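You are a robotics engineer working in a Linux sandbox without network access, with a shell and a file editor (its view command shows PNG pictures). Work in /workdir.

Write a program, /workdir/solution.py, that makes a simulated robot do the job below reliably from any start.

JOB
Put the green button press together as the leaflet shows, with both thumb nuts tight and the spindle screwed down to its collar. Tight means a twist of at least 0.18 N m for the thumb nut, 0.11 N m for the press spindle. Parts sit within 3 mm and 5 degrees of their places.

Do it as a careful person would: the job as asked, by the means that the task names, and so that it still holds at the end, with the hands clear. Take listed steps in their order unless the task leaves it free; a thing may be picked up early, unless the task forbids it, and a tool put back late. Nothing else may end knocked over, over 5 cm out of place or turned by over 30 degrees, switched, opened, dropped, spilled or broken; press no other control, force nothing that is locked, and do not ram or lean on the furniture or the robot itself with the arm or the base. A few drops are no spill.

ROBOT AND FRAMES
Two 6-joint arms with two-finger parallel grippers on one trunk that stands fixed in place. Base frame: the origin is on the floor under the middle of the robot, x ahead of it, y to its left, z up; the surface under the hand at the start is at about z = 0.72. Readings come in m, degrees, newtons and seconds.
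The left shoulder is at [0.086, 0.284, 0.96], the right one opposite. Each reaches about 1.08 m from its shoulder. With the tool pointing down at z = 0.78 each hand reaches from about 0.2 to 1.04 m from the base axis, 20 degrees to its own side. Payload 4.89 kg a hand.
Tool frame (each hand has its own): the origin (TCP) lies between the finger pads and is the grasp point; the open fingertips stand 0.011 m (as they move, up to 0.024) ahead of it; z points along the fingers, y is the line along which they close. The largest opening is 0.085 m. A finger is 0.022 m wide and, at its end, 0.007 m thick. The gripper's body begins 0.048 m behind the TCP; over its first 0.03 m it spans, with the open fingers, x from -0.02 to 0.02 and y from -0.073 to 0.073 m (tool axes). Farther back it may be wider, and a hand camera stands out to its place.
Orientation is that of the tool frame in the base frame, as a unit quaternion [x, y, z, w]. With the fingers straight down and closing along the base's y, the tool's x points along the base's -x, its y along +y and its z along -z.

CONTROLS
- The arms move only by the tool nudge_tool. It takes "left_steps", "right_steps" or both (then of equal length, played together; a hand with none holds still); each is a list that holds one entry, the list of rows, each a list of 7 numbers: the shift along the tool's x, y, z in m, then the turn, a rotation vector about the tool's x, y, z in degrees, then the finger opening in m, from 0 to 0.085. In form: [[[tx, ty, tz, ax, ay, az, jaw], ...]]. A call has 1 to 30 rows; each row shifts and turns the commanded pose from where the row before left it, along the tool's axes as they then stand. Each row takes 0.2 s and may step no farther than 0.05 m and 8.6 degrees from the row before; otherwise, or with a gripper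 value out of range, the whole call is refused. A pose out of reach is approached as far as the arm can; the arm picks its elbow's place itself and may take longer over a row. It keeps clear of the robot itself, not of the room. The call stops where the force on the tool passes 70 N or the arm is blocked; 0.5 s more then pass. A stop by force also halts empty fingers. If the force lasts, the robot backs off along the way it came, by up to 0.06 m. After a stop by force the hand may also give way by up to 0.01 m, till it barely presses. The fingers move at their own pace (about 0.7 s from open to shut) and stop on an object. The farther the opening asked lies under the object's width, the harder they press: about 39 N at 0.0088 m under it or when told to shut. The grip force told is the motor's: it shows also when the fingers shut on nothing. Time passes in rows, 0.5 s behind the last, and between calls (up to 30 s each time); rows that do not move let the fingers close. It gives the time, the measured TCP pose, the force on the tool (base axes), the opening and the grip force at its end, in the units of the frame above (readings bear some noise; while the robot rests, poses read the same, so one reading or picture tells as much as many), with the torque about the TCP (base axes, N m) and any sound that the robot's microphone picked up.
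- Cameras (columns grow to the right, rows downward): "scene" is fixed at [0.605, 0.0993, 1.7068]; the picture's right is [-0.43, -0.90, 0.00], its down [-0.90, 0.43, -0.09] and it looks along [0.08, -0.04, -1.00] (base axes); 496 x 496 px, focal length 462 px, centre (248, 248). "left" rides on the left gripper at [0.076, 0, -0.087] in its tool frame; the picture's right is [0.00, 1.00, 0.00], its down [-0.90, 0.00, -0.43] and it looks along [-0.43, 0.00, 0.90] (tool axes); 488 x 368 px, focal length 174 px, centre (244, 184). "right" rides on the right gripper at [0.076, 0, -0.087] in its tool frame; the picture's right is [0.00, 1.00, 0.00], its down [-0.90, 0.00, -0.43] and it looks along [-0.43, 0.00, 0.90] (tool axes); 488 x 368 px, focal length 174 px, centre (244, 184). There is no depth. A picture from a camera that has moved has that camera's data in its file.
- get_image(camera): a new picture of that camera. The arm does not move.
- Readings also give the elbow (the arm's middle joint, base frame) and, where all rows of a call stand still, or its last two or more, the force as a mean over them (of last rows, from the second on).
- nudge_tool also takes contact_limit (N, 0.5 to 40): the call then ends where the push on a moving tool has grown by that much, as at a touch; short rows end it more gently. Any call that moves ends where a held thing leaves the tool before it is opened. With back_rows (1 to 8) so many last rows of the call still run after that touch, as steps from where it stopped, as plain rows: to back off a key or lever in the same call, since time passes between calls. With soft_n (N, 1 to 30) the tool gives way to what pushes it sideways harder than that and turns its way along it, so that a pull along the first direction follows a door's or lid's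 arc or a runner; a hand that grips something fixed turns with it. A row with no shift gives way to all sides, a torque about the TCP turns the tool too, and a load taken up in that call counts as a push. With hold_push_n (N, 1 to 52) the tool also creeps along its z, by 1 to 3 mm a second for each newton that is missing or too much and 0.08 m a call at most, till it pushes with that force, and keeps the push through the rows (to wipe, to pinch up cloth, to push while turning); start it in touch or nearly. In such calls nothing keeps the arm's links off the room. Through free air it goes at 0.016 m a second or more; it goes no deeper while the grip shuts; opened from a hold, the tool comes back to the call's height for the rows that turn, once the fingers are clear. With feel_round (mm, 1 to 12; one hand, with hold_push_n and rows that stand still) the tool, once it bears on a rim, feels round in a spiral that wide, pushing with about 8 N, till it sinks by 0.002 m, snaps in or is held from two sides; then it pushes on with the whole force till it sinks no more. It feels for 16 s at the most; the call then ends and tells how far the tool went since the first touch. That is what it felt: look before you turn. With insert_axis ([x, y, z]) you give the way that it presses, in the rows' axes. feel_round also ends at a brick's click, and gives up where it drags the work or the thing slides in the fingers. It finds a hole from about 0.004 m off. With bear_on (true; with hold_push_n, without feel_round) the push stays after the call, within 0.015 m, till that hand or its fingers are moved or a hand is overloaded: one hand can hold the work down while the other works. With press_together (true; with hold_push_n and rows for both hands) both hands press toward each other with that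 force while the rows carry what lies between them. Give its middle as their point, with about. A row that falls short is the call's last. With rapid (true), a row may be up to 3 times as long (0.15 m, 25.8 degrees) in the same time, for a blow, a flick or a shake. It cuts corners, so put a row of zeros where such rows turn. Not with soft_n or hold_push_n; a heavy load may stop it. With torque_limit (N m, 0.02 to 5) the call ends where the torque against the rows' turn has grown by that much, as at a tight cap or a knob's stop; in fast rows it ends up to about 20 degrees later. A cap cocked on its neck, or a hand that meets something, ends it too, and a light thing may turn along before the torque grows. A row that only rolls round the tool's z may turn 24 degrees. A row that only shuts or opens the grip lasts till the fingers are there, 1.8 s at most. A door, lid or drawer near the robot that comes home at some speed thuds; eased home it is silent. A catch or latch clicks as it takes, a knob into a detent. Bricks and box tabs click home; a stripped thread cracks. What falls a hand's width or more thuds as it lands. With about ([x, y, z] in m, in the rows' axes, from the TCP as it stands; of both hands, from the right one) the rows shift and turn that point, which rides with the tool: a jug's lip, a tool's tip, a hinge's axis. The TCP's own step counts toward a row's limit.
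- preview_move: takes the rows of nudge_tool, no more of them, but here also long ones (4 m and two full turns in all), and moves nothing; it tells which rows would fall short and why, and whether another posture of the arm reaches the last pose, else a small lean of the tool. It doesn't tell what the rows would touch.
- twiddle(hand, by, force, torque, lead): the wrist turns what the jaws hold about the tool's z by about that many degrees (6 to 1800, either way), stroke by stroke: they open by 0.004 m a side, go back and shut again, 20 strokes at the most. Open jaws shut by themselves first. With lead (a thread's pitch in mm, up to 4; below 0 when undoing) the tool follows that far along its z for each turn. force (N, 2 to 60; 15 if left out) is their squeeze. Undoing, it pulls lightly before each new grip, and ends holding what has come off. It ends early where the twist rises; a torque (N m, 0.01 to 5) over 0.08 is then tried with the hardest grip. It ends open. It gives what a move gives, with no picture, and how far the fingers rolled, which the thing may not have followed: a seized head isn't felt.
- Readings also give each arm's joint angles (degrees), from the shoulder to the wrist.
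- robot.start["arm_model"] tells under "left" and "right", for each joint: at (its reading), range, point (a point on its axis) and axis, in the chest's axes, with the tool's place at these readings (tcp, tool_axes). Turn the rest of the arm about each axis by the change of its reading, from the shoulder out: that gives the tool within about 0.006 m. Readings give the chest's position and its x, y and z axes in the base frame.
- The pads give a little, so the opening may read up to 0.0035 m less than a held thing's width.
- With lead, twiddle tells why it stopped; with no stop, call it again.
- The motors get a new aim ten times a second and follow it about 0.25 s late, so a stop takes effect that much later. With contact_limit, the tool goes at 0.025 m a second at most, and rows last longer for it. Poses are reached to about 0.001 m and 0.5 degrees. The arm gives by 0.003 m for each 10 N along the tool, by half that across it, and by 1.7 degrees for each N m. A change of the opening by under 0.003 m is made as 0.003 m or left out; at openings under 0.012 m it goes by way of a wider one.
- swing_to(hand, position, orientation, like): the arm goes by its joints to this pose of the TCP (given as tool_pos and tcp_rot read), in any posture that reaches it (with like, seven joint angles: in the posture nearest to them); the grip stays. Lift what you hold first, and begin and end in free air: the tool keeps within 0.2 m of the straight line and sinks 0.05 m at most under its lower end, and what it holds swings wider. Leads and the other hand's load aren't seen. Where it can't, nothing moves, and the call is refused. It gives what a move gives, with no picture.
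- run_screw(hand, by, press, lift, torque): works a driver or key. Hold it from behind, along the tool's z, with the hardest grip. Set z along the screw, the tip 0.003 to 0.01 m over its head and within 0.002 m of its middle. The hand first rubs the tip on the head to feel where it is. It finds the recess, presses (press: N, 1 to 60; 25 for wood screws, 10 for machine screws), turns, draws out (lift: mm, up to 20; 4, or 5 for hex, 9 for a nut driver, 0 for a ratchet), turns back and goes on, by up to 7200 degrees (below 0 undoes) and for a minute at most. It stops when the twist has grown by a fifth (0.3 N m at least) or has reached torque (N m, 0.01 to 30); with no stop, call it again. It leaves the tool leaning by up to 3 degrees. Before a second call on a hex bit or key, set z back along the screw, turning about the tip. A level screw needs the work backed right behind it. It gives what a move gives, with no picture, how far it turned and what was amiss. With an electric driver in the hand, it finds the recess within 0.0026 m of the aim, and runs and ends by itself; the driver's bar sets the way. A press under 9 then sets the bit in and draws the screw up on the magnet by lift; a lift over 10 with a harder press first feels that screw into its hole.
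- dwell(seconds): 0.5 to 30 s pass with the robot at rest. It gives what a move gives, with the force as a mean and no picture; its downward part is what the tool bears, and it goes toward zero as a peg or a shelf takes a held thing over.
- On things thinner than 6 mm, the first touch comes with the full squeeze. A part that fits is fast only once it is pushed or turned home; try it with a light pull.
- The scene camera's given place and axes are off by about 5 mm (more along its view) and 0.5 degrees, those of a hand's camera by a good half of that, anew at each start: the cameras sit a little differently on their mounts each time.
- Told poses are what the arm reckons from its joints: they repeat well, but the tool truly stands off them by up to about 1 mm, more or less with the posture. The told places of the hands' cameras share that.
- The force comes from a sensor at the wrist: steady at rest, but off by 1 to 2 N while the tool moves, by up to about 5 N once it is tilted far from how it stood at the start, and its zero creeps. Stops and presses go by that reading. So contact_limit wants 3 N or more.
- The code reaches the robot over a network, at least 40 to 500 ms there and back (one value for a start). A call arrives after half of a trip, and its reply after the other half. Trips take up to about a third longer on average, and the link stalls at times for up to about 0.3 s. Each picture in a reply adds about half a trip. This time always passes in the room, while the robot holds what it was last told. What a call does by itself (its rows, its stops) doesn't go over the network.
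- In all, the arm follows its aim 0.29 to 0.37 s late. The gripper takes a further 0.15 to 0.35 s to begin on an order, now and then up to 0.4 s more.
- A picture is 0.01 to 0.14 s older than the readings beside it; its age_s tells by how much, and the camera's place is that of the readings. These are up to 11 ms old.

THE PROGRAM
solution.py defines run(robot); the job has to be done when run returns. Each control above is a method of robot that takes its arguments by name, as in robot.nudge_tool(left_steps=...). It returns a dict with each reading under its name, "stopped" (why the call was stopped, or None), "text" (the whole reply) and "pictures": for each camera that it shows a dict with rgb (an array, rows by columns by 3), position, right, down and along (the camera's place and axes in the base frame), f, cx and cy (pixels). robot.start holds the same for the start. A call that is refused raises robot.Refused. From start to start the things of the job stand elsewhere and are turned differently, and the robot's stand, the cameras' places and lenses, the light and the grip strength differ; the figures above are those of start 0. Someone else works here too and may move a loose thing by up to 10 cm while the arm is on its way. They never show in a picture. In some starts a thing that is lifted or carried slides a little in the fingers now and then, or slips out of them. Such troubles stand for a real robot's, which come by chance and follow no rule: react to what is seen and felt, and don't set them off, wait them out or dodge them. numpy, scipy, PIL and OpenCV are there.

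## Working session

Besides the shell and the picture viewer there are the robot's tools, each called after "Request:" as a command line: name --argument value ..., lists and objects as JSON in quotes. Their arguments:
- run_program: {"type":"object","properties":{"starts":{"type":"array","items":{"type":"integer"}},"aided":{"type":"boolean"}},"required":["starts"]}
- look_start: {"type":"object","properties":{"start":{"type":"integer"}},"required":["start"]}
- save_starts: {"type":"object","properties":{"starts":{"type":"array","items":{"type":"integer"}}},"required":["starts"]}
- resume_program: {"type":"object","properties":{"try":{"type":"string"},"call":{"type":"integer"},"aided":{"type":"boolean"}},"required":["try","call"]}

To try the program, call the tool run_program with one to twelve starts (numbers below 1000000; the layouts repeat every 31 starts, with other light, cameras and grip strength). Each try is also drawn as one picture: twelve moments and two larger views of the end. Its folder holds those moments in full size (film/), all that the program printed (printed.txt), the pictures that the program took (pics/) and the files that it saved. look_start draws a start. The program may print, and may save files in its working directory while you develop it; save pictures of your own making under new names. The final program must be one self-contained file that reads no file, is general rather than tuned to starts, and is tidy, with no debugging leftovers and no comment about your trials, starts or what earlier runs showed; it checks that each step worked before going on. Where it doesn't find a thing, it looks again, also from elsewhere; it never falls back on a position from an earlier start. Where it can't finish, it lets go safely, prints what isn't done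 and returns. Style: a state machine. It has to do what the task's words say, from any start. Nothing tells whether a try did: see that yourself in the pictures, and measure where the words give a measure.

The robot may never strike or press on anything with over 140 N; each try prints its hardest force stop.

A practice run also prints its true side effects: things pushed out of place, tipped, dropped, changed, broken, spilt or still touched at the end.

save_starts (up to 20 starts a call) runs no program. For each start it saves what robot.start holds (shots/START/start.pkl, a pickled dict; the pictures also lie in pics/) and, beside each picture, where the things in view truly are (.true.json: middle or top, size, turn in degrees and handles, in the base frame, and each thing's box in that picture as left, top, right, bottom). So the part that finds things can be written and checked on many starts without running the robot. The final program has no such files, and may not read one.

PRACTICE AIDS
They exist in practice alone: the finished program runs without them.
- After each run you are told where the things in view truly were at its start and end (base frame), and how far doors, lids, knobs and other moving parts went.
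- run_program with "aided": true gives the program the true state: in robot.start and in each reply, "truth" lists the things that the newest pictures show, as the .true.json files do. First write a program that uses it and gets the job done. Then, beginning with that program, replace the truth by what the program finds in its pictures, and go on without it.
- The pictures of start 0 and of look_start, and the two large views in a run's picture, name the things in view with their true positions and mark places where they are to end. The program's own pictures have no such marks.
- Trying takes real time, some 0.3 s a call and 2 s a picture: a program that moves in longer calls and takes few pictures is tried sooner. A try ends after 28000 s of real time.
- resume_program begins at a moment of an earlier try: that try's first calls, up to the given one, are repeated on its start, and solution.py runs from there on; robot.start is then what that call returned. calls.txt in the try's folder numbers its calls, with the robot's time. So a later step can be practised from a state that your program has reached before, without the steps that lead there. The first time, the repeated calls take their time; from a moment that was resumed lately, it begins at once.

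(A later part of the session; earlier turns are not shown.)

```bash
cd /workdir && ls dev tmp && wc -l dev/p*.py
```

```text
dev:
brief.sh
build.sh
e1.py
e10.py
e2.py
e3.py
e4.py
e5.py
e6.py
e7.py
e8.py
e9.py
lib.py
motion.py
p0_head.py
p1_shapes.py
p2_vision.py
p3_motion.py
p4_plan.py
p5_job.py
show.sh
spy.py

tmp:
a1.py
a10.py
a2.py
a3.py
a4.py
a5.py
a6.py
a7.py
a8.py
a9.py
b1.py
b2.py
c1.py
c2.py
c3.py
c4.py
c5.py
c6.py
c7.py
clean.py
d1.py
d2.py
d3.py
d4.py
d5.py
d6.py
d7.py
d8.py
d9.py
dev_018
dev_020
e1.py
e2.py
e3.py
ed.py
f1.py
f2.pkl
f2.py
f3.py
f4.py
f5.py
f6.py
f7.py
f8.py
fall.pkl
falls2.pkl
found.pkl
k1.py
lay.py
m.png
m0.png
m1.png
m2.png
m4.png
o1
o1.txt
o2
r1.py
r2.py
s1.py
sol_013.py
t1.py
v.py
w1.py
z.png
   78 dev/p0_head.py
  256 dev/p1_shapes.py
  430 dev/p2_vision.py
  134 dev/p3_motion.py
  154 dev/p4_plan.py
  494 dev/p5_job.py
 1546 total
```

```bash
cd /workdir && cat dev/p0_head.py dev/p1_shapes.py
```

```text
"""Puts the button press together: a state machine over two arms and their hand cameras."""
import copy
import functools
import itertools
import math
from collections import namedtuple

import cv2
import numpy as np
from scipy.linalg import eigvalsh
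from scipy.spatial import cKDTree
from scipy.spatial.transform import Rotation

TABLE = 0.72
OPEN = 0.085
X, Y, Z = np.eye(3)


# ---------------------------------------------------------------- poses

def turn(axis, degrees):
    return cv2.Rodrigues(math.radians(degrees) * np.asarray(axis, float))[0]


def heading(vector):
    return math.degrees(math.atan2(vector[1], vector[0]))


def wrap(degrees, period=360.0):
    return (degrees + period / 2) % period - period / 2


def gap(a, b):
    """Distance between two points as seen from above."""
    return math.hypot(a[0] - b[0], a[1] - b[1])


class Pose:
    def __init__(self, p=(0, 0, 0), R=None):
        self.p = np.array(p, float)
        self.R = np.eye(3) if R is None else np.array(R, float)

    def __matmul__(self, other):
        return Pose(self.p + self.R @ other.p, self.R @ other.R)

    def __call__(self, points):
        return np.asarray(points, float) @ self.R.T + self.p

    def inverse(self):
        return Pose(-self.p @ self.R, self.R.T)

    def shifted(self, by):
        return Pose(self.p + by, self.R)

    def at_height(self, z):
        return Pose((self.p[0], self.p[1], z), self.R)

    def turned(self, R, about):
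        return Pose(about + R @ (self.p - about), R @ self.R)

    def tilt(self, axis=Z):
        """The angle between its z and the axis."""
        return math.degrees(math.acos(max(-1.0, min(1.0, self.R[:, 2] @ axis))))

    def angle_to(self, other):
        return math.degrees(Rotation.from_matrix(self.R.T @ other.R).magnitude())


def tool_axes(yaw, lean=0.0):
    """Fingers down. At yaw 0 the camera is on the robot's side, and a lean points the fingers ahead."""
    return turn(Z, yaw) @ turn(Y, -lean) @ np.diag([-1.0, 1.0, -1.0])


def upright(tool, most):
    """The tool's pose, righted till it leans by no more than most."""
    back = Rotation.align_vectors([-Z], [tool.R[:, 2]])[0].as_rotvec()
    return Pose(tool.p, Rotation.from_rotvec(back * (1 - most / max(most, tool.tilt(-Z)))).as_matrix() @ tool.R)


# ---------------------------------------------------------------- shapes (mm, z up from the underside)

class Prism:
    """A convex outline (counterclockwise) drawn up from z0 to z1; a cylinder if it has a radius."""

    def __init__(self, outline, z0, z1, trust=1.0, radius=None):
        self.outline = np.array(outline, float) / 1000
        self.z0, self.z1, self.trust = z0 / 1000, z1 / 1000, trust
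        self.radius = radius and radius / 1000
        self.middle = self.outline.mean(0)
        sides = np.roll(self.outline, -1, 0) - self.outline
        out = np.c_[sides[:, 1], -sides[:, 0], np.zeros(len(sides))]
        out /= np.linalg.norm(out, axis=1, keepdims=True)
        self.normals = np.vstack([out, Z, -Z])
        self.offsets = np.r_[(out[:, :2] * self.outline).sum(1), self.z1, -self.z0]
        self.corners = np.vstack([np.c_[self.outline, np.full(len(sides), z)] for z in (self.z0, self.z1)])

    def depth_outside(self, points):
        return (points @ self.normals.T - self.offsets).max(-1)

    def hides(self, points, eye, grown):
        start = points @ self.normals.T - self.offsets - grown
        rate = (eye - points) @ self.normals.T
        cross = -start / np.where(np.abs(rate) < 1e-9, 1e-9, rate)
        enter = np.where(rate < 0, cross, 0).max(1)
        leave = np.where(rate >= 0, cross, 1).min(1)
        return enter < leave

    def rim(self, z):
        """Points along the outline at a height, with their tangents."""
        if self.radius:
            count = int(np.clip(self.radius * 2400, 14, 44))
            a = np.arange(count) * 2 * np.pi / count
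            flat = self.middle + self.radius * np.c_[np.cos(a), np.sin(a)]
            along = np.c_[-np.sin(a), np.cos(a)]
        else:
            flat, along = [], []
            for a, b in zip(self.outline, np.roll(self.outline, -1, 0)):
                length = np.linalg.norm(b - a)
                count = max(1, round(length / 0.005))
                flat += [a + (b - a) * (k + 1) / (count + 1) for k in range(count)]
                along += [(b - a) / length] * count
        return np.c_[flat, np.full(len(flat), z)], np.c_[along, np.zeros(len(flat))]

    def skin(self):
        """Points all over the surface."""
        heights = np.linspace(self.z0, self.z1, min(25, 2 + int((self.z1 - self.z0) / 0.008)))
        low, high = self.outline.min(0), self.outline.max(0)
        xs, ys = (np.linspace(a, b, min(25, 2 + int((b - a) / 0.007))) for a, b in zip(low, high))
        ends = np.array(list(itertools.product(xs, ys, (self.z0, self.z1))))
        return np.vstack([self.rim(z)[0] for z in heights] + [ends[self.depth_outside(ends) < 1e-6]])

    def flanks(self, eye):
        """Points along the two sides that stand out as seen from the eye."""
        to_eye = eye[:2] - self.middle
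        far = np.linalg.norm(to_eye)
        if self.radius and far > 1.3 * self.radius:
            a = math.atan2(to_eye[1], to_eye[0]) + np.array([1, -1]) * math.acos(self.radius / far)
            flat = self.middle + self.radius * np.c_[np.cos(a), np.sin(a)]
        elif self.radius:
            flat = np.zeros((0, 2))
        else:
            facing = self.normals[:-2] @ eye > self.offsets[:-2]
            flat = self.outline[facing != np.roll(facing, 1)]
        heights = np.linspace(self.z0, self.z1, max(1, round((self.z1 - self.z0) / 0.004)) + 2)[1:-1]
        return np.array([(*f, z) for f in flat for z in heights]).reshape(-1, 3)


def polygon(radius, sides, x=0.0):
    a = np.arange(sides) * 2 * np.pi / sides
    return np.c_[x + radius * np.cos(a), radius * np.sin(a)]


def rod(diameter, z0, z1, x=0.0, trust=1.0):
    return Prism(polygon(diameter / 2, 16, x), z0, z1, trust, diameter / 2)


def box(x0, x1, y0, y1, z0, z1):
    return Prism([(x0, y0), (x1, y0), (x1, y1), (x0, y1)], z0, z1)


def slab(length, width, z1):
    return box(-length / 2, length / 2, -width / 2, width / 2, 0, z1)


class Shape:
    """Solid prisms, and bores whose rims show as further edges.

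    sure is the share of its edges that pictures must bear out, inner the trust in edges inside its outline,
    and rests are the ways it can lie on the table, the usual one first.
    """

    def __init__(self, name, solids, bores=(), sure=0.45, inner=1.0, rests=(Pose(),)):
        self.name, self.solids, self.sure, self.inner, self.rests = name, solids, sure, inner, list(rests)
        self.height = max(s.z1 for s in solids)
        self.round = all(s.radius for s in solids)
        self.skin = np.vstack([s.skin() for s in solids])
        rims = [(*s.rim(z), share * s.trust, 0)
                for s in solids for z, share in ((s.z1, 1.0), (s.z0, 0.4))]
        rims += [(*b.rim(z), b.trust, facing) for b in bores for z, facing in ((b.z1, 1), (b.z0, -1))]
        self.points = np.vstack([r[0] for r in rims])
        self.tangents = np.vstack([r[1] for r in rims])
        self.trust = np.concatenate([np.full(len(r[0]), r[2]) for r in rims])
        self.facing = np.concatenate([np.full(len(r[0]), r[3]) for r in rims])

    def hides(self, points, eye, grown=-0.0003):
        return np.any([s.hides(points, eye, grown) for s in self.solids], axis=0)

    def resting(self, tilt):
        """The pose in which it lies on the table over the origin, with its axis tilted."""
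        R = turn(Y, -tilt)
        return Pose((-R[0, 2] * self.height / 2, 0, -(self.skin @ R[2]).min()), R)

    def yaws(self, rest):
        """The turns about the vertical that make it look different."""
        upright = abs(rest.R[2, 2]) > 0.999
        if self.round:
            return [0] if upright else range(0, 360, 10)
        return range(-60, 61, 3) if self is LEAFLET else range(0, 180 if upright else 360, 3)

    def edges(self, eye):
        """The edges that show from the eye (own frame): points, tangents and how far to trust them."""
        flanks = [(s.flanks(eye), 0.6 * s.trust) for s in self.solids]
        front = self.facing * (eye[2] - self.points[:, 2]) >= 0
        points = np.vstack([self.points[front]] + [f for f, _ in flanks])
        tangents = np.vstack([self.tangents[front]] + [np.tile(Z, (len(f), 1)) for f, _ in flanks])
        trust = np.concatenate([self.trust[front]] + [np.full(len(f), t) for f, t in flanks])
        if self.inner < 1:
            trust = trust * np.where(self.hides(points, 2 * points - eye), self.inner, 1)
        shown = ~self.hides(points, eye)
        return points[shown], tangents[shown], trust[shown]


Grip = namedtuple("Grip", "cost pose width")


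class Part(Shape):
    """A shape that is handled. A hold is a width and two heights between which the jaws may take it there.

    The first hold is the usual one, the others are for a part that is hard to get at.
    """

    def __init__(self, name, solids, bores, holds, tilts=(0,), reversible=False, **looks):
        super().__init__(name, solids, bores, **looks)
        self.holds, self.reversible = np.array(holds) / 1000, reversible
        self.width = self.holds[0, 0]
        self.rests = [self.resting(tilt) for tilt in tilts]
        self.flip = Pose(self.height * Z, turn(Y, 180))

    @functools.lru_cache(maxsize=None)
    def spins(self, fine):
        """The turns that leave it as it is."""
        spins = [Pose(R=turn(Z, a)) for a in range(0, 360, 180 if not self.round else 3 if fine else 15)]
        return spins + [self.flip @ spin for spin in spins if self.reversible]

    @staticmethod
    def grip(width, low, lean, along=0.0):
        """The tool's pose in the part's frame, with the pads' lowest corner at the height low."""
        side, R = math.copysign(1, lean), tool_axes(0, lean)
        ahead = 0.019 * abs(lean) / 90 - PAD
        if abs(lean) > 40:
            ahead = min(ahead, width / 2 - 0.003 + 2 * PAD * R[0, 0])
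        return Pose((along + side * ahead, 0, low) - R @ (side * PAD, 0, fingertip(width)), R)

    @functools.lru_cache(maxsize=None)
    def grips(self, fine):
        """The ways to hold it: from the top, from the bottom, or end to end."""
        leans = range(-88, 89, 2) if fine else [0] + [s * a for a in LEANS for s in (1, -1)]
        grips = []
        for (rank, (width, low, high)), lean in itertools.product(enumerate(self.holds[:None if fine else 1]), leans):
            for along in [0] if self.round else (0, 0.02, -0.02, 0.045, -0.045):
                cost = rank + abs(lean) / (200 if self.round else 40) + 40 * abs(along)
                grips.append(Grip(cost, self.grip(width, low, lean, along), width))
                if len(self.rests) > 1 and not self.reversible:
                    pose = self.flip @ self.grip(width, self.height - high + 0.002, lean, along)
                    grips.append(Grip(cost + 1, pose, width))
        if self.round and self.height < 0.06:
            tool = (0.006 - fingertip(self.height)) * X + self.height / 2 * Z
            grips += [Grip(1, Pose(tool, np.c_[side * Y, side * Z, X]), self.height) for side in (1, -1)]
        return [g for g in grips if gripper(round(g.width, 3) + 0.004).distance(g.pose, self.skin) > 0]


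LEANS = (8, 16, 24, 32, 40, 45, 50, 60, 72, 84)
POSTS, PAD = (-60, 60), 0.011
BASE = Shape("press base",
             [slab(176, 90, 22)] + [rod(12, 22, 112, x, 0.5) for x in POSTS]
             + [rod(7.5, 112, 135.5, x, 0.5) for x in POSTS], [rod(26, 10, 22)])
BLOCK = Shape("spindle block", [slab(60, 60, 40)], [rod(13, 0, 40)])
LEAFLET = Shape("leaflet", [Prism([(0, 0), (193, 0), (193, 265)], 0, 420)], sure=0.35,
                rests=[Pose((0, 0.21, 0), turn(X, 90))])
LOWER_DIE = Part("lower die", [rod(24, 0, 10, trust=0.3), rod(34, 10, 24, trust=0.7), rod(24.5, 24, 33.5)], [],
                 [(34, 12, 24), (24.5, 25, 33.5)], (0, 90, 180), sure=0.38)
RING = Part("die ring", [rod(38, 0, 21.5)], [rod(25, 0, 21.5)], [(38, 4, 21), (38, 11, 21)], (0, 90),
            reversible=True)
SPRING = Part("die spring", [rod(23.5, 0, 52)], [rod(12.5, 0, 52)], [(24, 35, 52), (24, 15, 52)], (0, 90),
              reversible=True, sure=0.4)
RAM = Part("ram plate", [slab(160, 36, 12)], [rod(20, 0, 12)] + [rod(12.5, 0, 12, x) for x in POSTS],
           [(36, 2.5, 12)], sure=0.55)
UPPER_DIE = Part("upper die", [rod(18, 0, 23.5), rod(29.5, 23.5, 33.5)], [], [(30, 22, 33), (18, 2, 22)],
                 (0, 76, 180), inner=0.4)
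BRIDGE = Part("press bridge", [slab(160, 36, 16), rod(25.5, 16, 20)],
              [rod(13, 0, 20)] + [rod(8.5, 0, 16, x) for x in POSTS], [(36, 3, 16)], (0, 90, 180),
              sure=0.55)
NUT = Part("thumb nut", [rod(16, 0, 5.5), rod(29.5, 5.5, 15)], [rod(7, 0, 15)], [(30, 4, 15)], (0, 90, 180))
SPINDLE = Part("press spindle", [rod(7.5, 0, 22), rod(10, 22, 34), rod(21.5, 34, 39), rod(13, 39, 61),
                                 rod(43, 61, 75.5)], [], [(47, 58, 75), (21.5, 26, 50)], (72, 180),
               sure=0.3, inner=0.1)
SPINDLE.rests[0] = SPINDLE.rests[0].shifted(0.0005 * Z)


def fingertip(opening):
    """How far the fingertips stand ahead of the TCP: they swing on links as they close."""
    return math.sqrt(0.0572 ** 2 - (opening / 2 - 0.005) ** 2) - 0.0322


class Gripper:
    """The hand's body at an opening, in the tool frame; its prisms are drawn along the tool's x."""

    def __init__(self, opening):
        half, tip = opening * 500, fingertip(opening) * 1000
        knuckle = 56 + 0.4 * half
        self.in_view = [box(-36, 36, -90, -48, -20, 20)]
        for side in (1, -1):
            for outline, depth in (
                    ([(half, tip), (half + 7.5, tip), (half + 8, tip - 38), (half, tip - 38)], 11),
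                    ([(half + 7, tip - 12), (half + 28, tip - 41), (half + 7, tip - 50)], 8),
                    ([(half + 1, tip - 39), (half + 30, tip - 41), (knuckle, -70), (knuckle, -92), (10, -92)], 20)):
                self.in_view.append(Prism([(side * y, z) for y, z in outline][::-side], -depth, depth))
        solids = [(s, self.to_tool) for s in self.in_view + [box(-22, 22, -128, -90, -56, -38),
                                                             box(-16, 16, -130, -80, 38, 98)]]
        solids.append((Prism(polygon(42, 12), -300, -80), np.asarray))
        self.normals = np.vstack([framed(s.normals) for s, framed in solids])
        self.corners = np.vstack([framed(s.corners) for s, framed in solids])
        self.offsets = np.concatenate([s.offsets for s, _ in solids])
        self.firsts = np.cumsum([0] + [len(s.offsets) for s, _ in solids[:-1]])

    @staticmethod
    def to_tool(points):
        return points[:, [2, 0, 1]]

    def distance(self, tool, points):
        """The least distance to the points, 0.03 at most."""
        local = tool.inverse()(points)
        local = local[(np.abs(local[:, :2]) < 0.13).all(1) & (local[:, 2] < 0.055)]
        return np.maximum.reduceat(local @ self.normals.T - self.offsets, self.firsts, axis=1).min(initial=0.03)

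    def room(self, tool, points):
        """The least distance to the table and the points."""
        over_table = tool(self.corners)[:, 2].min() - TABLE
        return min(over_table, self.distance(tool, points)) if over_table > 0 else -math.inf


@functools.lru_cache(maxsize=None)
def gripper(opening):
    return Gripper(opening)
```

```bash
cd /workdir && cat dev/p2_vision.py
```

```text
# ---------------------------------------------------------------- seeing

class Thing:
    """A shape at a pose, with the share of its edges that the pictures bore out."""

    def __init__(self, shape, pose, match=0.0):
        self.shape, self.pose, self.match = shape, pose, match

    @property
    def middle(self):
        return self.pose(self.shape.height / 2 * Z)

    @property
    def skin(self):
        return self.pose(self.shape.skin)

    @property
    def rest(self):
        """Which of the part's rests it is nearest to; 0 is the usual one."""
        tilt = min(self.pose.tilt(), 180 - self.pose.tilt()) if self.shape.reversible else self.pose.tilt()
        return int(np.argmin([abs(tilt - rest.tilt()) for rest in self.shape.rests]))

    def ledge(self):
        """Spots on its flat top, where a small part may have come to lie."""
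        if self.shape.round or self.pose.tilt() > 15:
            return []
        plate = self.shape.solids[0]
        xs, ys = (np.linspace(-half, half, 1 + round(half / 0.016)) for half in plate.outline.max(0) - 0.015)
        return self.pose(list(itertools.product(xs, ys, [plate.z1])))

    def nudge(self, step):
        self.pose = self.pose.turned(Rotation.from_rotvec(step[3:]).as_matrix(), self.middle).shifted(step[:3])

    def overlaps(self, other, by=0.002):
        for a, b in ((self, other), (other, self)):
            local = a.pose.inverse()(b.skin)
            if any(s.depth_outside(local).min() < -by for s in a.shape.solids):
                return True
        return False

    def clear_of(self, others):
        near = [t for t in others if t.shape is LEAFLET or gap(t.middle, self.middle) < 0.2]
        return not any(np.linalg.norm(t.middle - self.middle) < 0.012 or self.overlaps(t, 0.003) for t in near)


class Mount:
    """How a hand's camera truly sits, against the place that is told for it."""

    def __init__(self):
        self.error = np.zeros(6)
        self.pose = Pose()

    def correct(self, step):
        self.error = self.error + step
        self.pose = Pose(self.error[:3], Rotation.from_rotvec(self.error[3:]).as_matrix())


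class View:
    """One picture from a hand's camera."""

    def __init__(self, picture, mount, tool, opening):
        self.told = Pose(picture["position"], np.c_[picture["right"], picture["down"], picture["along"]])
        self.mount, self.tool = mount, tool
        self.f = picture["f"]
        self.centre = np.array([picture["cx"], picture["cy"]]) - 0.5
        self.rgb = cv2.GaussianBlur(np.asarray(picture["rgb"], np.float32), (0, 0), 0.6)
        self.open = np.zeros(self.rgb.shape[:2], np.uint8)
        self.open[1:-1, 1:-1] = 1
        self.open = self.blanked([tool(Gripper.to_tool(s.corners)) for s in Gripper(opening).in_view])

    def blanked(self, solids):
        """The mask of open pixels, less the outlines of these sets of corners."""
        mask = self.open.copy()
        for corners in solids:
            pixels, depth = self.project(corners)
            if depth.min() > 0.01:
                cv2.fillConvexPoly(mask, cv2.convexHull(np.int32(np.round(pixels))), 0)
        return cv2.erode(mask, np.ones((5, 5), np.uint8))

    def without(self, things):
        view = copy.copy(self)
        view.open = self.blanked([t.pose(s.corners) for t in things for s in t.shape.solids])
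        return view

    def without_edges(self, things):
        view = copy.copy(self)
        view.open = self.open.copy()
        for thing in things:
            points, tangents, _ = thing.shape.edges(thing.pose.inverse()(self.camera.p))
            ends = [self.project(thing.pose(points + d * tangents))[0] for d in (-0.003, 0.003)]
            cv2.polylines(view.open, np.int32(np.round(np.stack(ends, 1))), False, 0, 3)
        return view

    def from_tool(self):
        """The same picture, with the tool's frame for the world."""
        view = copy.copy(self)
        view.told, view.tool = self.tool.inverse() @ self.told, Pose()
        return view

    @property
    def camera(self):
        return self.told @ self.mount.pose

    def project(self, points):
        local = self.camera.inverse()(points)
        depth = np.maximum(local[:, 2], 0.01)
        return local[:, :2] * (self.f / depth[:, None]) + self.centre, depth

    def shows(self, pixels):
        column, row = np.round(pixels).astype(int).T
        rows, columns = self.open.shape
        return self.open[np.clip(row, 0, rows - 1), np.clip(column, 0, columns - 1)] > 0

    def sample(self, pixels):
        pixels = np.float32(pixels)
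        return cv2.remap(self.rgb, pixels[..., 0], pixels[..., 1], cv2.INTER_CUBIC, borderMode=cv2.BORDER_REPLICATE)

    def unhidden(self, points, others):
        shown = self.shows(self.project(points)[0])
        for other in others:
            own = other.pose.inverse()
            shown &= ~other.shape.hides(own(points), own(self.camera.p), 0.001)
        return shown

    def find_edges(self, shape, pose, reach, others=()):
        """Looks across each edge of the shape, up to reach pixels away, for a step in colour."""
        camera = self.camera
        points, tangents, trust = shape.edges(pose.inverse()(camera.p))
        points, tangents = pose(points), tangents @ pose.R.T
        pixels, depth = self.project(points)
        along = self.project(points + 0.001 * tangents)[0] - pixels
        stretch = np.linalg.norm(along, axis=1)
        keep = self.unhidden(points, others) & (stretch > 0.00025 * self.f / depth)
        if keep.sum() < 6:
            return None
        points, pixels, depth, trust = points[keep], pixels[keep], depth[keep], trust[keep]
        along = along[keep] / stretch[keep, None]
        across = np.c_[along[:, 1], -along[:, 0]]
        steps = np.arange(-reach - 1, reach + 1.01, 0.5)
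        lines = pixels[:, None] + steps[:, None] * across[:, None]
        left, middle, right = (self.sample(lines + k * along[:, None]) for k in (-1, 0, 1))
        colour = (left + middle + right) / 3
        slope = np.linalg.norm(colour[:, 2:] - colour[:, :-2], axis=2)
        before, at, after = slope[:, :-2], slope[:, 1:-1], slope[:, 2:]
        sideways = np.linalg.norm(right - left, axis=2)[:, 2:-2] / 2
        contrast = (at - 1.5 * sideways) / (colour[:, 2:-2].mean(2) + 30)
        strength = np.where((at >= before) & (at > after), np.clip(contrast, 0, None), 0)
        strength = strength ** 2 / (strength ** 2 + 0.07 ** 2)
        best = (strength * np.exp(-0.5 * (steps[2:-2] / reach) ** 2)).argmax(1)
        pick = np.arange(len(best)), best
        bend = np.minimum(before[pick] - 2 * at[pick] + after[pick], -1e-6)
        offset = steps[2:-2][best] + np.clip(0.25 * (before[pick] - after[pick]) / bend, -0.25, 0.25)
        outward = -((pixels - self.centre) * across).sum(1)
        rate = (np.c_[self.f * across, outward] / depth[:, None]) @ camera.R.T
        glare = colour.min((1, 2)) > 228
        return Edges(points, rate, offset, strength[pick], np.where(glare, 0.25 * trust, trust))

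    def rectified(self, z, corner, size, cell):
        """The picture laid on the level plane at z: edge directions (angle doubled) and where it has any."""
        camera = self.camera
        plane = np.c_[cell * X, cell * Y, np.r_[corner, z] - camera.p]
        lens = np.array([[self.f, 0, self.centre[0]], [0, self.f, self.centre[1]], [0, 0, 1]])
        warp = lens @ camera.R.T @ plane
        flat = np.log(cv2.warpPerspective(self.rgb, warp, size, flags=cv2.INTER_LINEAR | cv2.WARP_INVERSE_MAP) + 30)
        valid = cv2.warpPerspective(self.open, warp, size, flags=cv2.INTER_NEAREST | cv2.WARP_INVERSE_MAP)
        columns, rows = np.ogrid[:size[0], :size[1]]
        near = np.hypot(corner[0] + cell * columns - camera.p[0], corner[1] + cell * rows - camera.p[1]).T
        valid = cv2.erode(valid, np.ones((3, 3), np.uint8)) * (near < 1.6 * (camera.p[2] - z))
        gx, gy = (cv2.Sobel(flat, cv2.CV_32F, *order, scale=1 / 8) for order in ((1, 0), (0, 1)))
        xx, yy, xy = ((a * b) @ np.ones(3, np.float32) for a, b in ((gx, gx), (gy, gy), (gx, gy)))
        weight = valid / (xx + yy + 0.08 ** 2)
        return np.stack([(xx - yy) * weight, 2 * xy * weight, valid]).astype(np.float32)


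class Edges:
    """Edge points of a shape, the pixels they move per metre across the edge, and what was found there."""

    def __init__(self, points, rate, offset, strength, trust):
        self.points, self.rate, self.offset, self.strength, self.trust = points, rate, offset, strength, trust

    def rates(self, about):
        return np.c_[self.rate, np.cross(self.points - about, self.rate)]

    def borne_out(self):
        return self.trust * self.strength * np.exp(-0.5 * (self.offset / 0.8) ** 2)


def solve(rates, offset, weight, prior, pull, spread):
    """Robust least squares; prior holds how far each unknown may stray, pull how far it has."""
    step = np.zeros(rates.shape[1])
    for width in (spread, spread / 2, spread / 3):
        w = weight / (1 + ((offset - rates @ step) / max(width, 0.4)) ** 2)
        step = np.linalg.solve(rates.T @ (rates * w[:, None]) + np.diag(prior ** -2.0),
                               rates.T @ (w * offset) - pull * prior ** -2.0)
    return step


ON_TABLE = np.array([5e-3, 5e-3, 1e-6, 1e-6, 1e-6, 0.1])
PROPPED = np.array([5e-3, 5e-3, 5e-3, 0.2, 0.2, 0.2])


def fit(shape, pose, views, others=(), freedom=ON_TABLE, reaches=(3, 2, 1.5, 1.5)):
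    """Moves the shape, about its middle, till its edges lie on those in the pictures."""
    thing, strayed = Thing(shape, pose), np.zeros(6)
    for reach in reaches:
        found = [e for e in (v.find_edges(shape, thing.pose, reach, others) for v in views) if e]
        if not found:
            return Thing(shape, pose)
        thing.match = sum(e.borne_out().sum() for e in found) / (sum(e.trust.sum() for e in found) + 5)
        step = solve(np.vstack([e.rates(thing.middle) for e in found]), np.concatenate([e.offset for e in found]),
                     np.concatenate([e.strength * e.trust for e in found]), freedom, strayed, reach)
        thing.nudge(step)
        strayed += step
    return thing


def fit_propped(shape, pose, views, others):
    return fit(shape, pose, views, others, PROPPED, (6, 5, 4, 3, 3, 2, 1.5, 1.5))


def or_propped(thing, views, others):
    """The thing as it is, unless a free fit is clearly better."""
    propped = fit_propped(thing.shape, thing.pose, views, others)
    return propped if propped.match > thing.match + 0.12 else thing


def weakest_match(thing, views, others):
    """The match in its worst direction: low where a straight edge, or one of the others', was taken for it."""
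    borne, whole = np.zeros((2, 2)), 2.5 * np.eye(2)
    for edges in filter(None, (v.without_edges(others).find_edges(thing.shape, thing.pose, 1.5, others)
                               for v in views)):
        across = edges.rate[:, :2] / (np.linalg.norm(edges.rate[:, :2], axis=1, keepdims=True) + 1e-9)
        borne, whole = borne + across.T * edges.borne_out() @ across, whole + across.T * edges.trust @ across
    return eigvalsh(borne, whole)[0]


def calibrate(things, views, reaches=(5, 4, 3, 2, 2, 1.5, 1.5)):
    """Fits the things and the cameras' mounts together."""
    mounts = list({id(v.mount): v.mount for v in views}.values())
    prior = np.concatenate([ON_TABLE] * len(things) + [np.repeat([0.003, 0.005], 3)] * len(mounts))
    for reach in reaches:
        rates, offset, weight = [], [], []
        for (k, thing), view in itertools.product(enumerate(things), views):
            edges = view.find_edges(thing.shape, thing.pose, reach, [t for t in things if t is not thing])
            if edges:
                camera, m = view.camera, len(things) + mounts.index(view.mount)
                row = np.zeros((len(edges.offset), len(prior)))
                row[:, 6 * k:6 * k + 6] = edges.rates(thing.middle)
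                row[:, 6 * m:6 * m + 6] = -edges.rates(camera.p) @ np.kron(np.eye(2), camera.R)
                rates.append(row)
                offset.append(edges.offset)
                weight.append(edges.strength * edges.trust)
        if not rates:
            return
        pull = np.concatenate([np.zeros(6 * len(things))] + [m.error for m in mounts])
        steps = solve(np.vstack(rates), np.concatenate(offset), np.concatenate(weight), prior, pull, reach)
        steps = steps.reshape(-1, 6)
        for thing, step in zip(things, steps):
            thing.nudge(step)
        for mount, step in zip(mounts, steps[len(things):]):
            mount.correct(step)


class EdgeMap:
    """The edges of several views, laid together on level planes, to search a patch of the table for shapes."""
    BORDER = 52

    def __init__(self, views, middle, radius, cell=0.002, blur=0.5):
        self.views, self.cell, self.blur, self.levels = views, cell, blur, {}
        self.cells = 2 * round(radius / cell) + 1
        self.corner = np.asarray(middle[:2]) - radius - self.BORDER * cell

    def level(self, height):
        key = round(height / self.cell)
        if key not in self.levels:
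            size = (self.cells + 2 * self.BORDER,) * 2
            total = sum(v.rectified(TABLE + key * self.cell, self.corner, size, self.cell) for v in self.views)
            self.levels[key] = [cv2.GaussianBlur(t / (total[2] + 0.5), (0, 0), self.blur) for t in total[:2]]
        return self.levels[key]

    def likely(self, shape, rest, count):
        """The best few poses for a shape that rests on the table as given."""
        points, tangents, trust = shape.edges(rest.inverse()(10 * Z))
        points, tangents = rest(points), tangents @ rest.R.T
        keep = np.flatnonzero((np.abs(tangents[:, 2]) < 0.85) & (trust > 0.5) & (points[:, 2] < 0.07))
        keep = keep[::1 + len(keep) // 90]
        best = np.full((self.cells, self.cells), -np.inf, np.float32)
        best_yaw = np.zeros_like(best)
        for yaw in shape.yaws(rest):
            R = turn(Z, yaw)
            score = np.zeros_like(best)
            for point, tangent in zip(points[keep] @ R.T, tangents[keep] @ R.T):
                i, j = np.round(point[:2] / self.cell).astype(int) + self.BORDER
                double = 2 * math.atan2(tangent[1], tangent[0])
                for field, share in zip(self.level(point[2]), (-math.cos(double), -math.sin(double))):
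                    cv2.scaleAdd(field[j:j + self.cells, i:i + self.cells], share, score, score)
            best_yaw[score > best] = yaw
            best = np.maximum(best, score)
        return [Pose(self.place(j, i), turn(Z, float(best_yaw[j, i]))) @ rest for j, i in peaks(best, count, 6)]

    def place(self, row, column):
        return np.r_[self.corner + (np.array([column, row]) + self.BORDER) * self.cell, TABLE]

    def lumps(self, count):
        """Spots with edges that run all ways, as those of a small thing do."""
        size, inner = (self.cells + 2 * self.BORDER,) * 2, slice(self.BORDER, -self.BORDER)
        total, seen = 0, 0.7
        for view in self.views:
            a, b, valid = view.rectified(TABLE + 0.016, self.corner, size, self.cell)[:, inner, inner]
            a, b, strength, valid = (cv2.GaussianBlur(f, (0, 0), 0.012 / self.cell)
                                     for f in (a, b, np.hypot(a, b), valid))
            total, seen = total + np.sqrt(np.abs(strength - np.hypot(a, b)) * valid), seen + valid
        return [self.place(j, i) for j, i in peaks(total / seen, count, 12)]


def peaks(score, count, apart):
    for _ in range(count):
        row, column = np.unravel_index(score.argmax(), score.shape)
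        cv2.circle(score, (int(column), int(row)), apart, -1e9, -1)
        yield row, column


def probe(part, rest, views, spot, cell=0.002, play=8, half=24):
    """For each turn of a part that rests as given, its likeliest pose near a spot, by how each view would show it."""
    z, reach = spot[2] + rest(part.height / 2 * Z)[2], play + half
    corner, size = spot[:2] - reach * cell, (2 * reach + 1,) * 2
    flats = [(v.camera.p, cv2.GaussianBlur(np.dstack(v.rectified(z, corner, size, cell)[:2]), (0, 0), 0.6))
             for v in views]
    for yaw in part.yaws(rest)[::2]:
        pose, score = Pose(spot, turn(Z, yaw)) @ rest, 0
        for eye, flat in flats:
            points, tangents, trust = part.edges(pose.inverse()(eye))
            a, b = ((eye + (p - eye) * (z - eye[2]) / (p[:, 2:] - eye[2]) - spot) @ (1, 1j, 0) / cell
                    for p in (pose(points), pose(points + cell * tangents)))
            across = -trust * (b - a) ** 2 / np.maximum(abs(b - a), 0.5)
            stencil = np.zeros((2 * half + 1, 2 * half + 1, 2), np.float32)
            cells = np.clip(np.round([a.imag, a.real]), -half, half).astype(int) + half
            np.add.at(stencil, tuple(cells), np.c_[across.real, across.imag])
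            score = score + cv2.matchTemplate(flat, stencil, cv2.TM_CCORR)
        column, row = cv2.minMaxLoc(score)[3]
        yield pose.shifted(np.array([column - play, row - play, 0]) * cell)


def showing(views, point, others):
    """The views that show the point, the nearest first."""
    views = [v for v in views if v.unhidden(np.array([point]), others)[0]]
    return sorted(views, key=lambda v: np.linalg.norm(v.camera.p - point))


def poses_at(part, spot, views, known):
    """Fits of a part near a spot, in all the ways it can lie there."""
    views = showing(views, spot + 0.015 * Z, known)[:4]
    return [fit(part, pose, views, known) for rest in part.rests if len(views) > 1
            for pose in probe(part, rest, views, spot)]


def unevenness(thing, views):
    """How far the shading of a round part's top strays from a plain slope, in the two views with least glare."""
    x, y = np.mgrid[-10:11, -10:11] / 1000
    inside = np.hypot(x, y) < 0.0095
    points = thing.pose(np.c_[x.ravel(), y.ravel(), np.full(x.size, thing.shape.height)])
    slope = np.c_[x[inside], y[inside], np.ones(inside.sum())]
    shades = [np.log(v.sample(v.project(points)[0].reshape(*x.shape, 2)).mean(2) + 10) for v in views]
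    rests = []
    for shade in sorted(shades, key=lambda s: s[inside].mean())[:2]:
        total, weight = (cv2.GaussianBlur(f * inside, (0, 0), 1.0)[inside] for f in (shade, 1.0))
        rests.append(np.std(total / weight - slope @ np.linalg.lstsq(slope, total / weight, rcond=None)[0]))
    return np.mean(rests)


def search(shapes, views, known, middle, radius, **grid):
    """Finds as many of the shapes as it can, in their usual rest and apart from the known things."""
    found, missing = [], list(shapes)
    while missing:
        edges = EdgeMap([v.without(known + found) for v in views], middle, radius, **grid)
        rivals = [fit(shape, pose, views, known + found)
                  for shape in dict.fromkeys(missing) for pose in edges.likely(shape, shape.rests[0], 6)]
        before = len(found)
        for thing in sorted(rivals, key=lambda t: -t.match):
            if thing.shape in missing and thing.match > thing.shape.sure and thing.clear_of(known + found):
                found.append(thing)
                missing.remove(thing.shape)
        if len(found) == before:
            break
    return found


def first_sight(shape, views, middle, radius):
    """Finds a big shape, or None, and on it how the cameras sit: till then their pictures do not agree."""
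    def tried(pose):
        for view in views:
            view.mount.correct(-view.mount.error)
        thing = Thing(shape, pose)
        calibrate([thing], views)
        return fit(shape, thing.pose, views)

    poses = EdgeMap(views, middle, radius, blur=1.5).likely(shape, shape.rests[0], 10)
    thing = tried(max(map(tried, poses), key=lambda t: t.match).pose)
    return thing if thing.match > 0.55 else None


def credible(rivals, views, known):
    """The best few of these fits that the pictures bear out all round, the likeliest first."""
    leads = []
    for thing in sorted(rivals, key=lambda t: -t.match)[:60]:
        if len(leads) < 4 and thing.match > 0.55 * thing.shape.sure and thing.clear_of(known + leads):
            near = showing(views, thing.middle, known)[:4]
            match = weakest_match(thing, near, known) if len(near) > 1 else 0
            if match > 0.42 * thing.shape.sure:
                leads.append(Thing(thing.shape, thing.pose, match))
    return sorted(leads, key=lambda t: -t.match)


def strays(part, views, known, middle, radius):
    """Where a part may have got to round the middle: on the table, or else on or against other things."""
    edges = EdgeMap([v.without([t for t in known if part.round or t.shape is LEAFLET]) for v in views], middle, radius)
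    rivals = [fit(part, pose, views, known) for rest in part.rests for pose in edges.likely(part, rest, 4)]
    if part.round:
        rivals += [t for spot in edges.lumps(round(32 * radius)) for t in poses_at(part, spot, views, known)]
    leads = credible(rivals, views, known)
    if leads and leads[0].match > 1.2 * part.sure:
        return leads
    if part.round:
        spots = [spot for thing in known for spot in thing.ledge() if gap(spot, middle) < radius]
        rivals += [t for spot in spots for t in poses_at(part, spot, views, known)]
    else:
        rivals += [fit_propped(part, pose, views, known)
                   for tilt in (6, 12, 20) for pose in edges.likely(part, part.resting(tilt), 4)]
    return credible(rivals, views, known)
```

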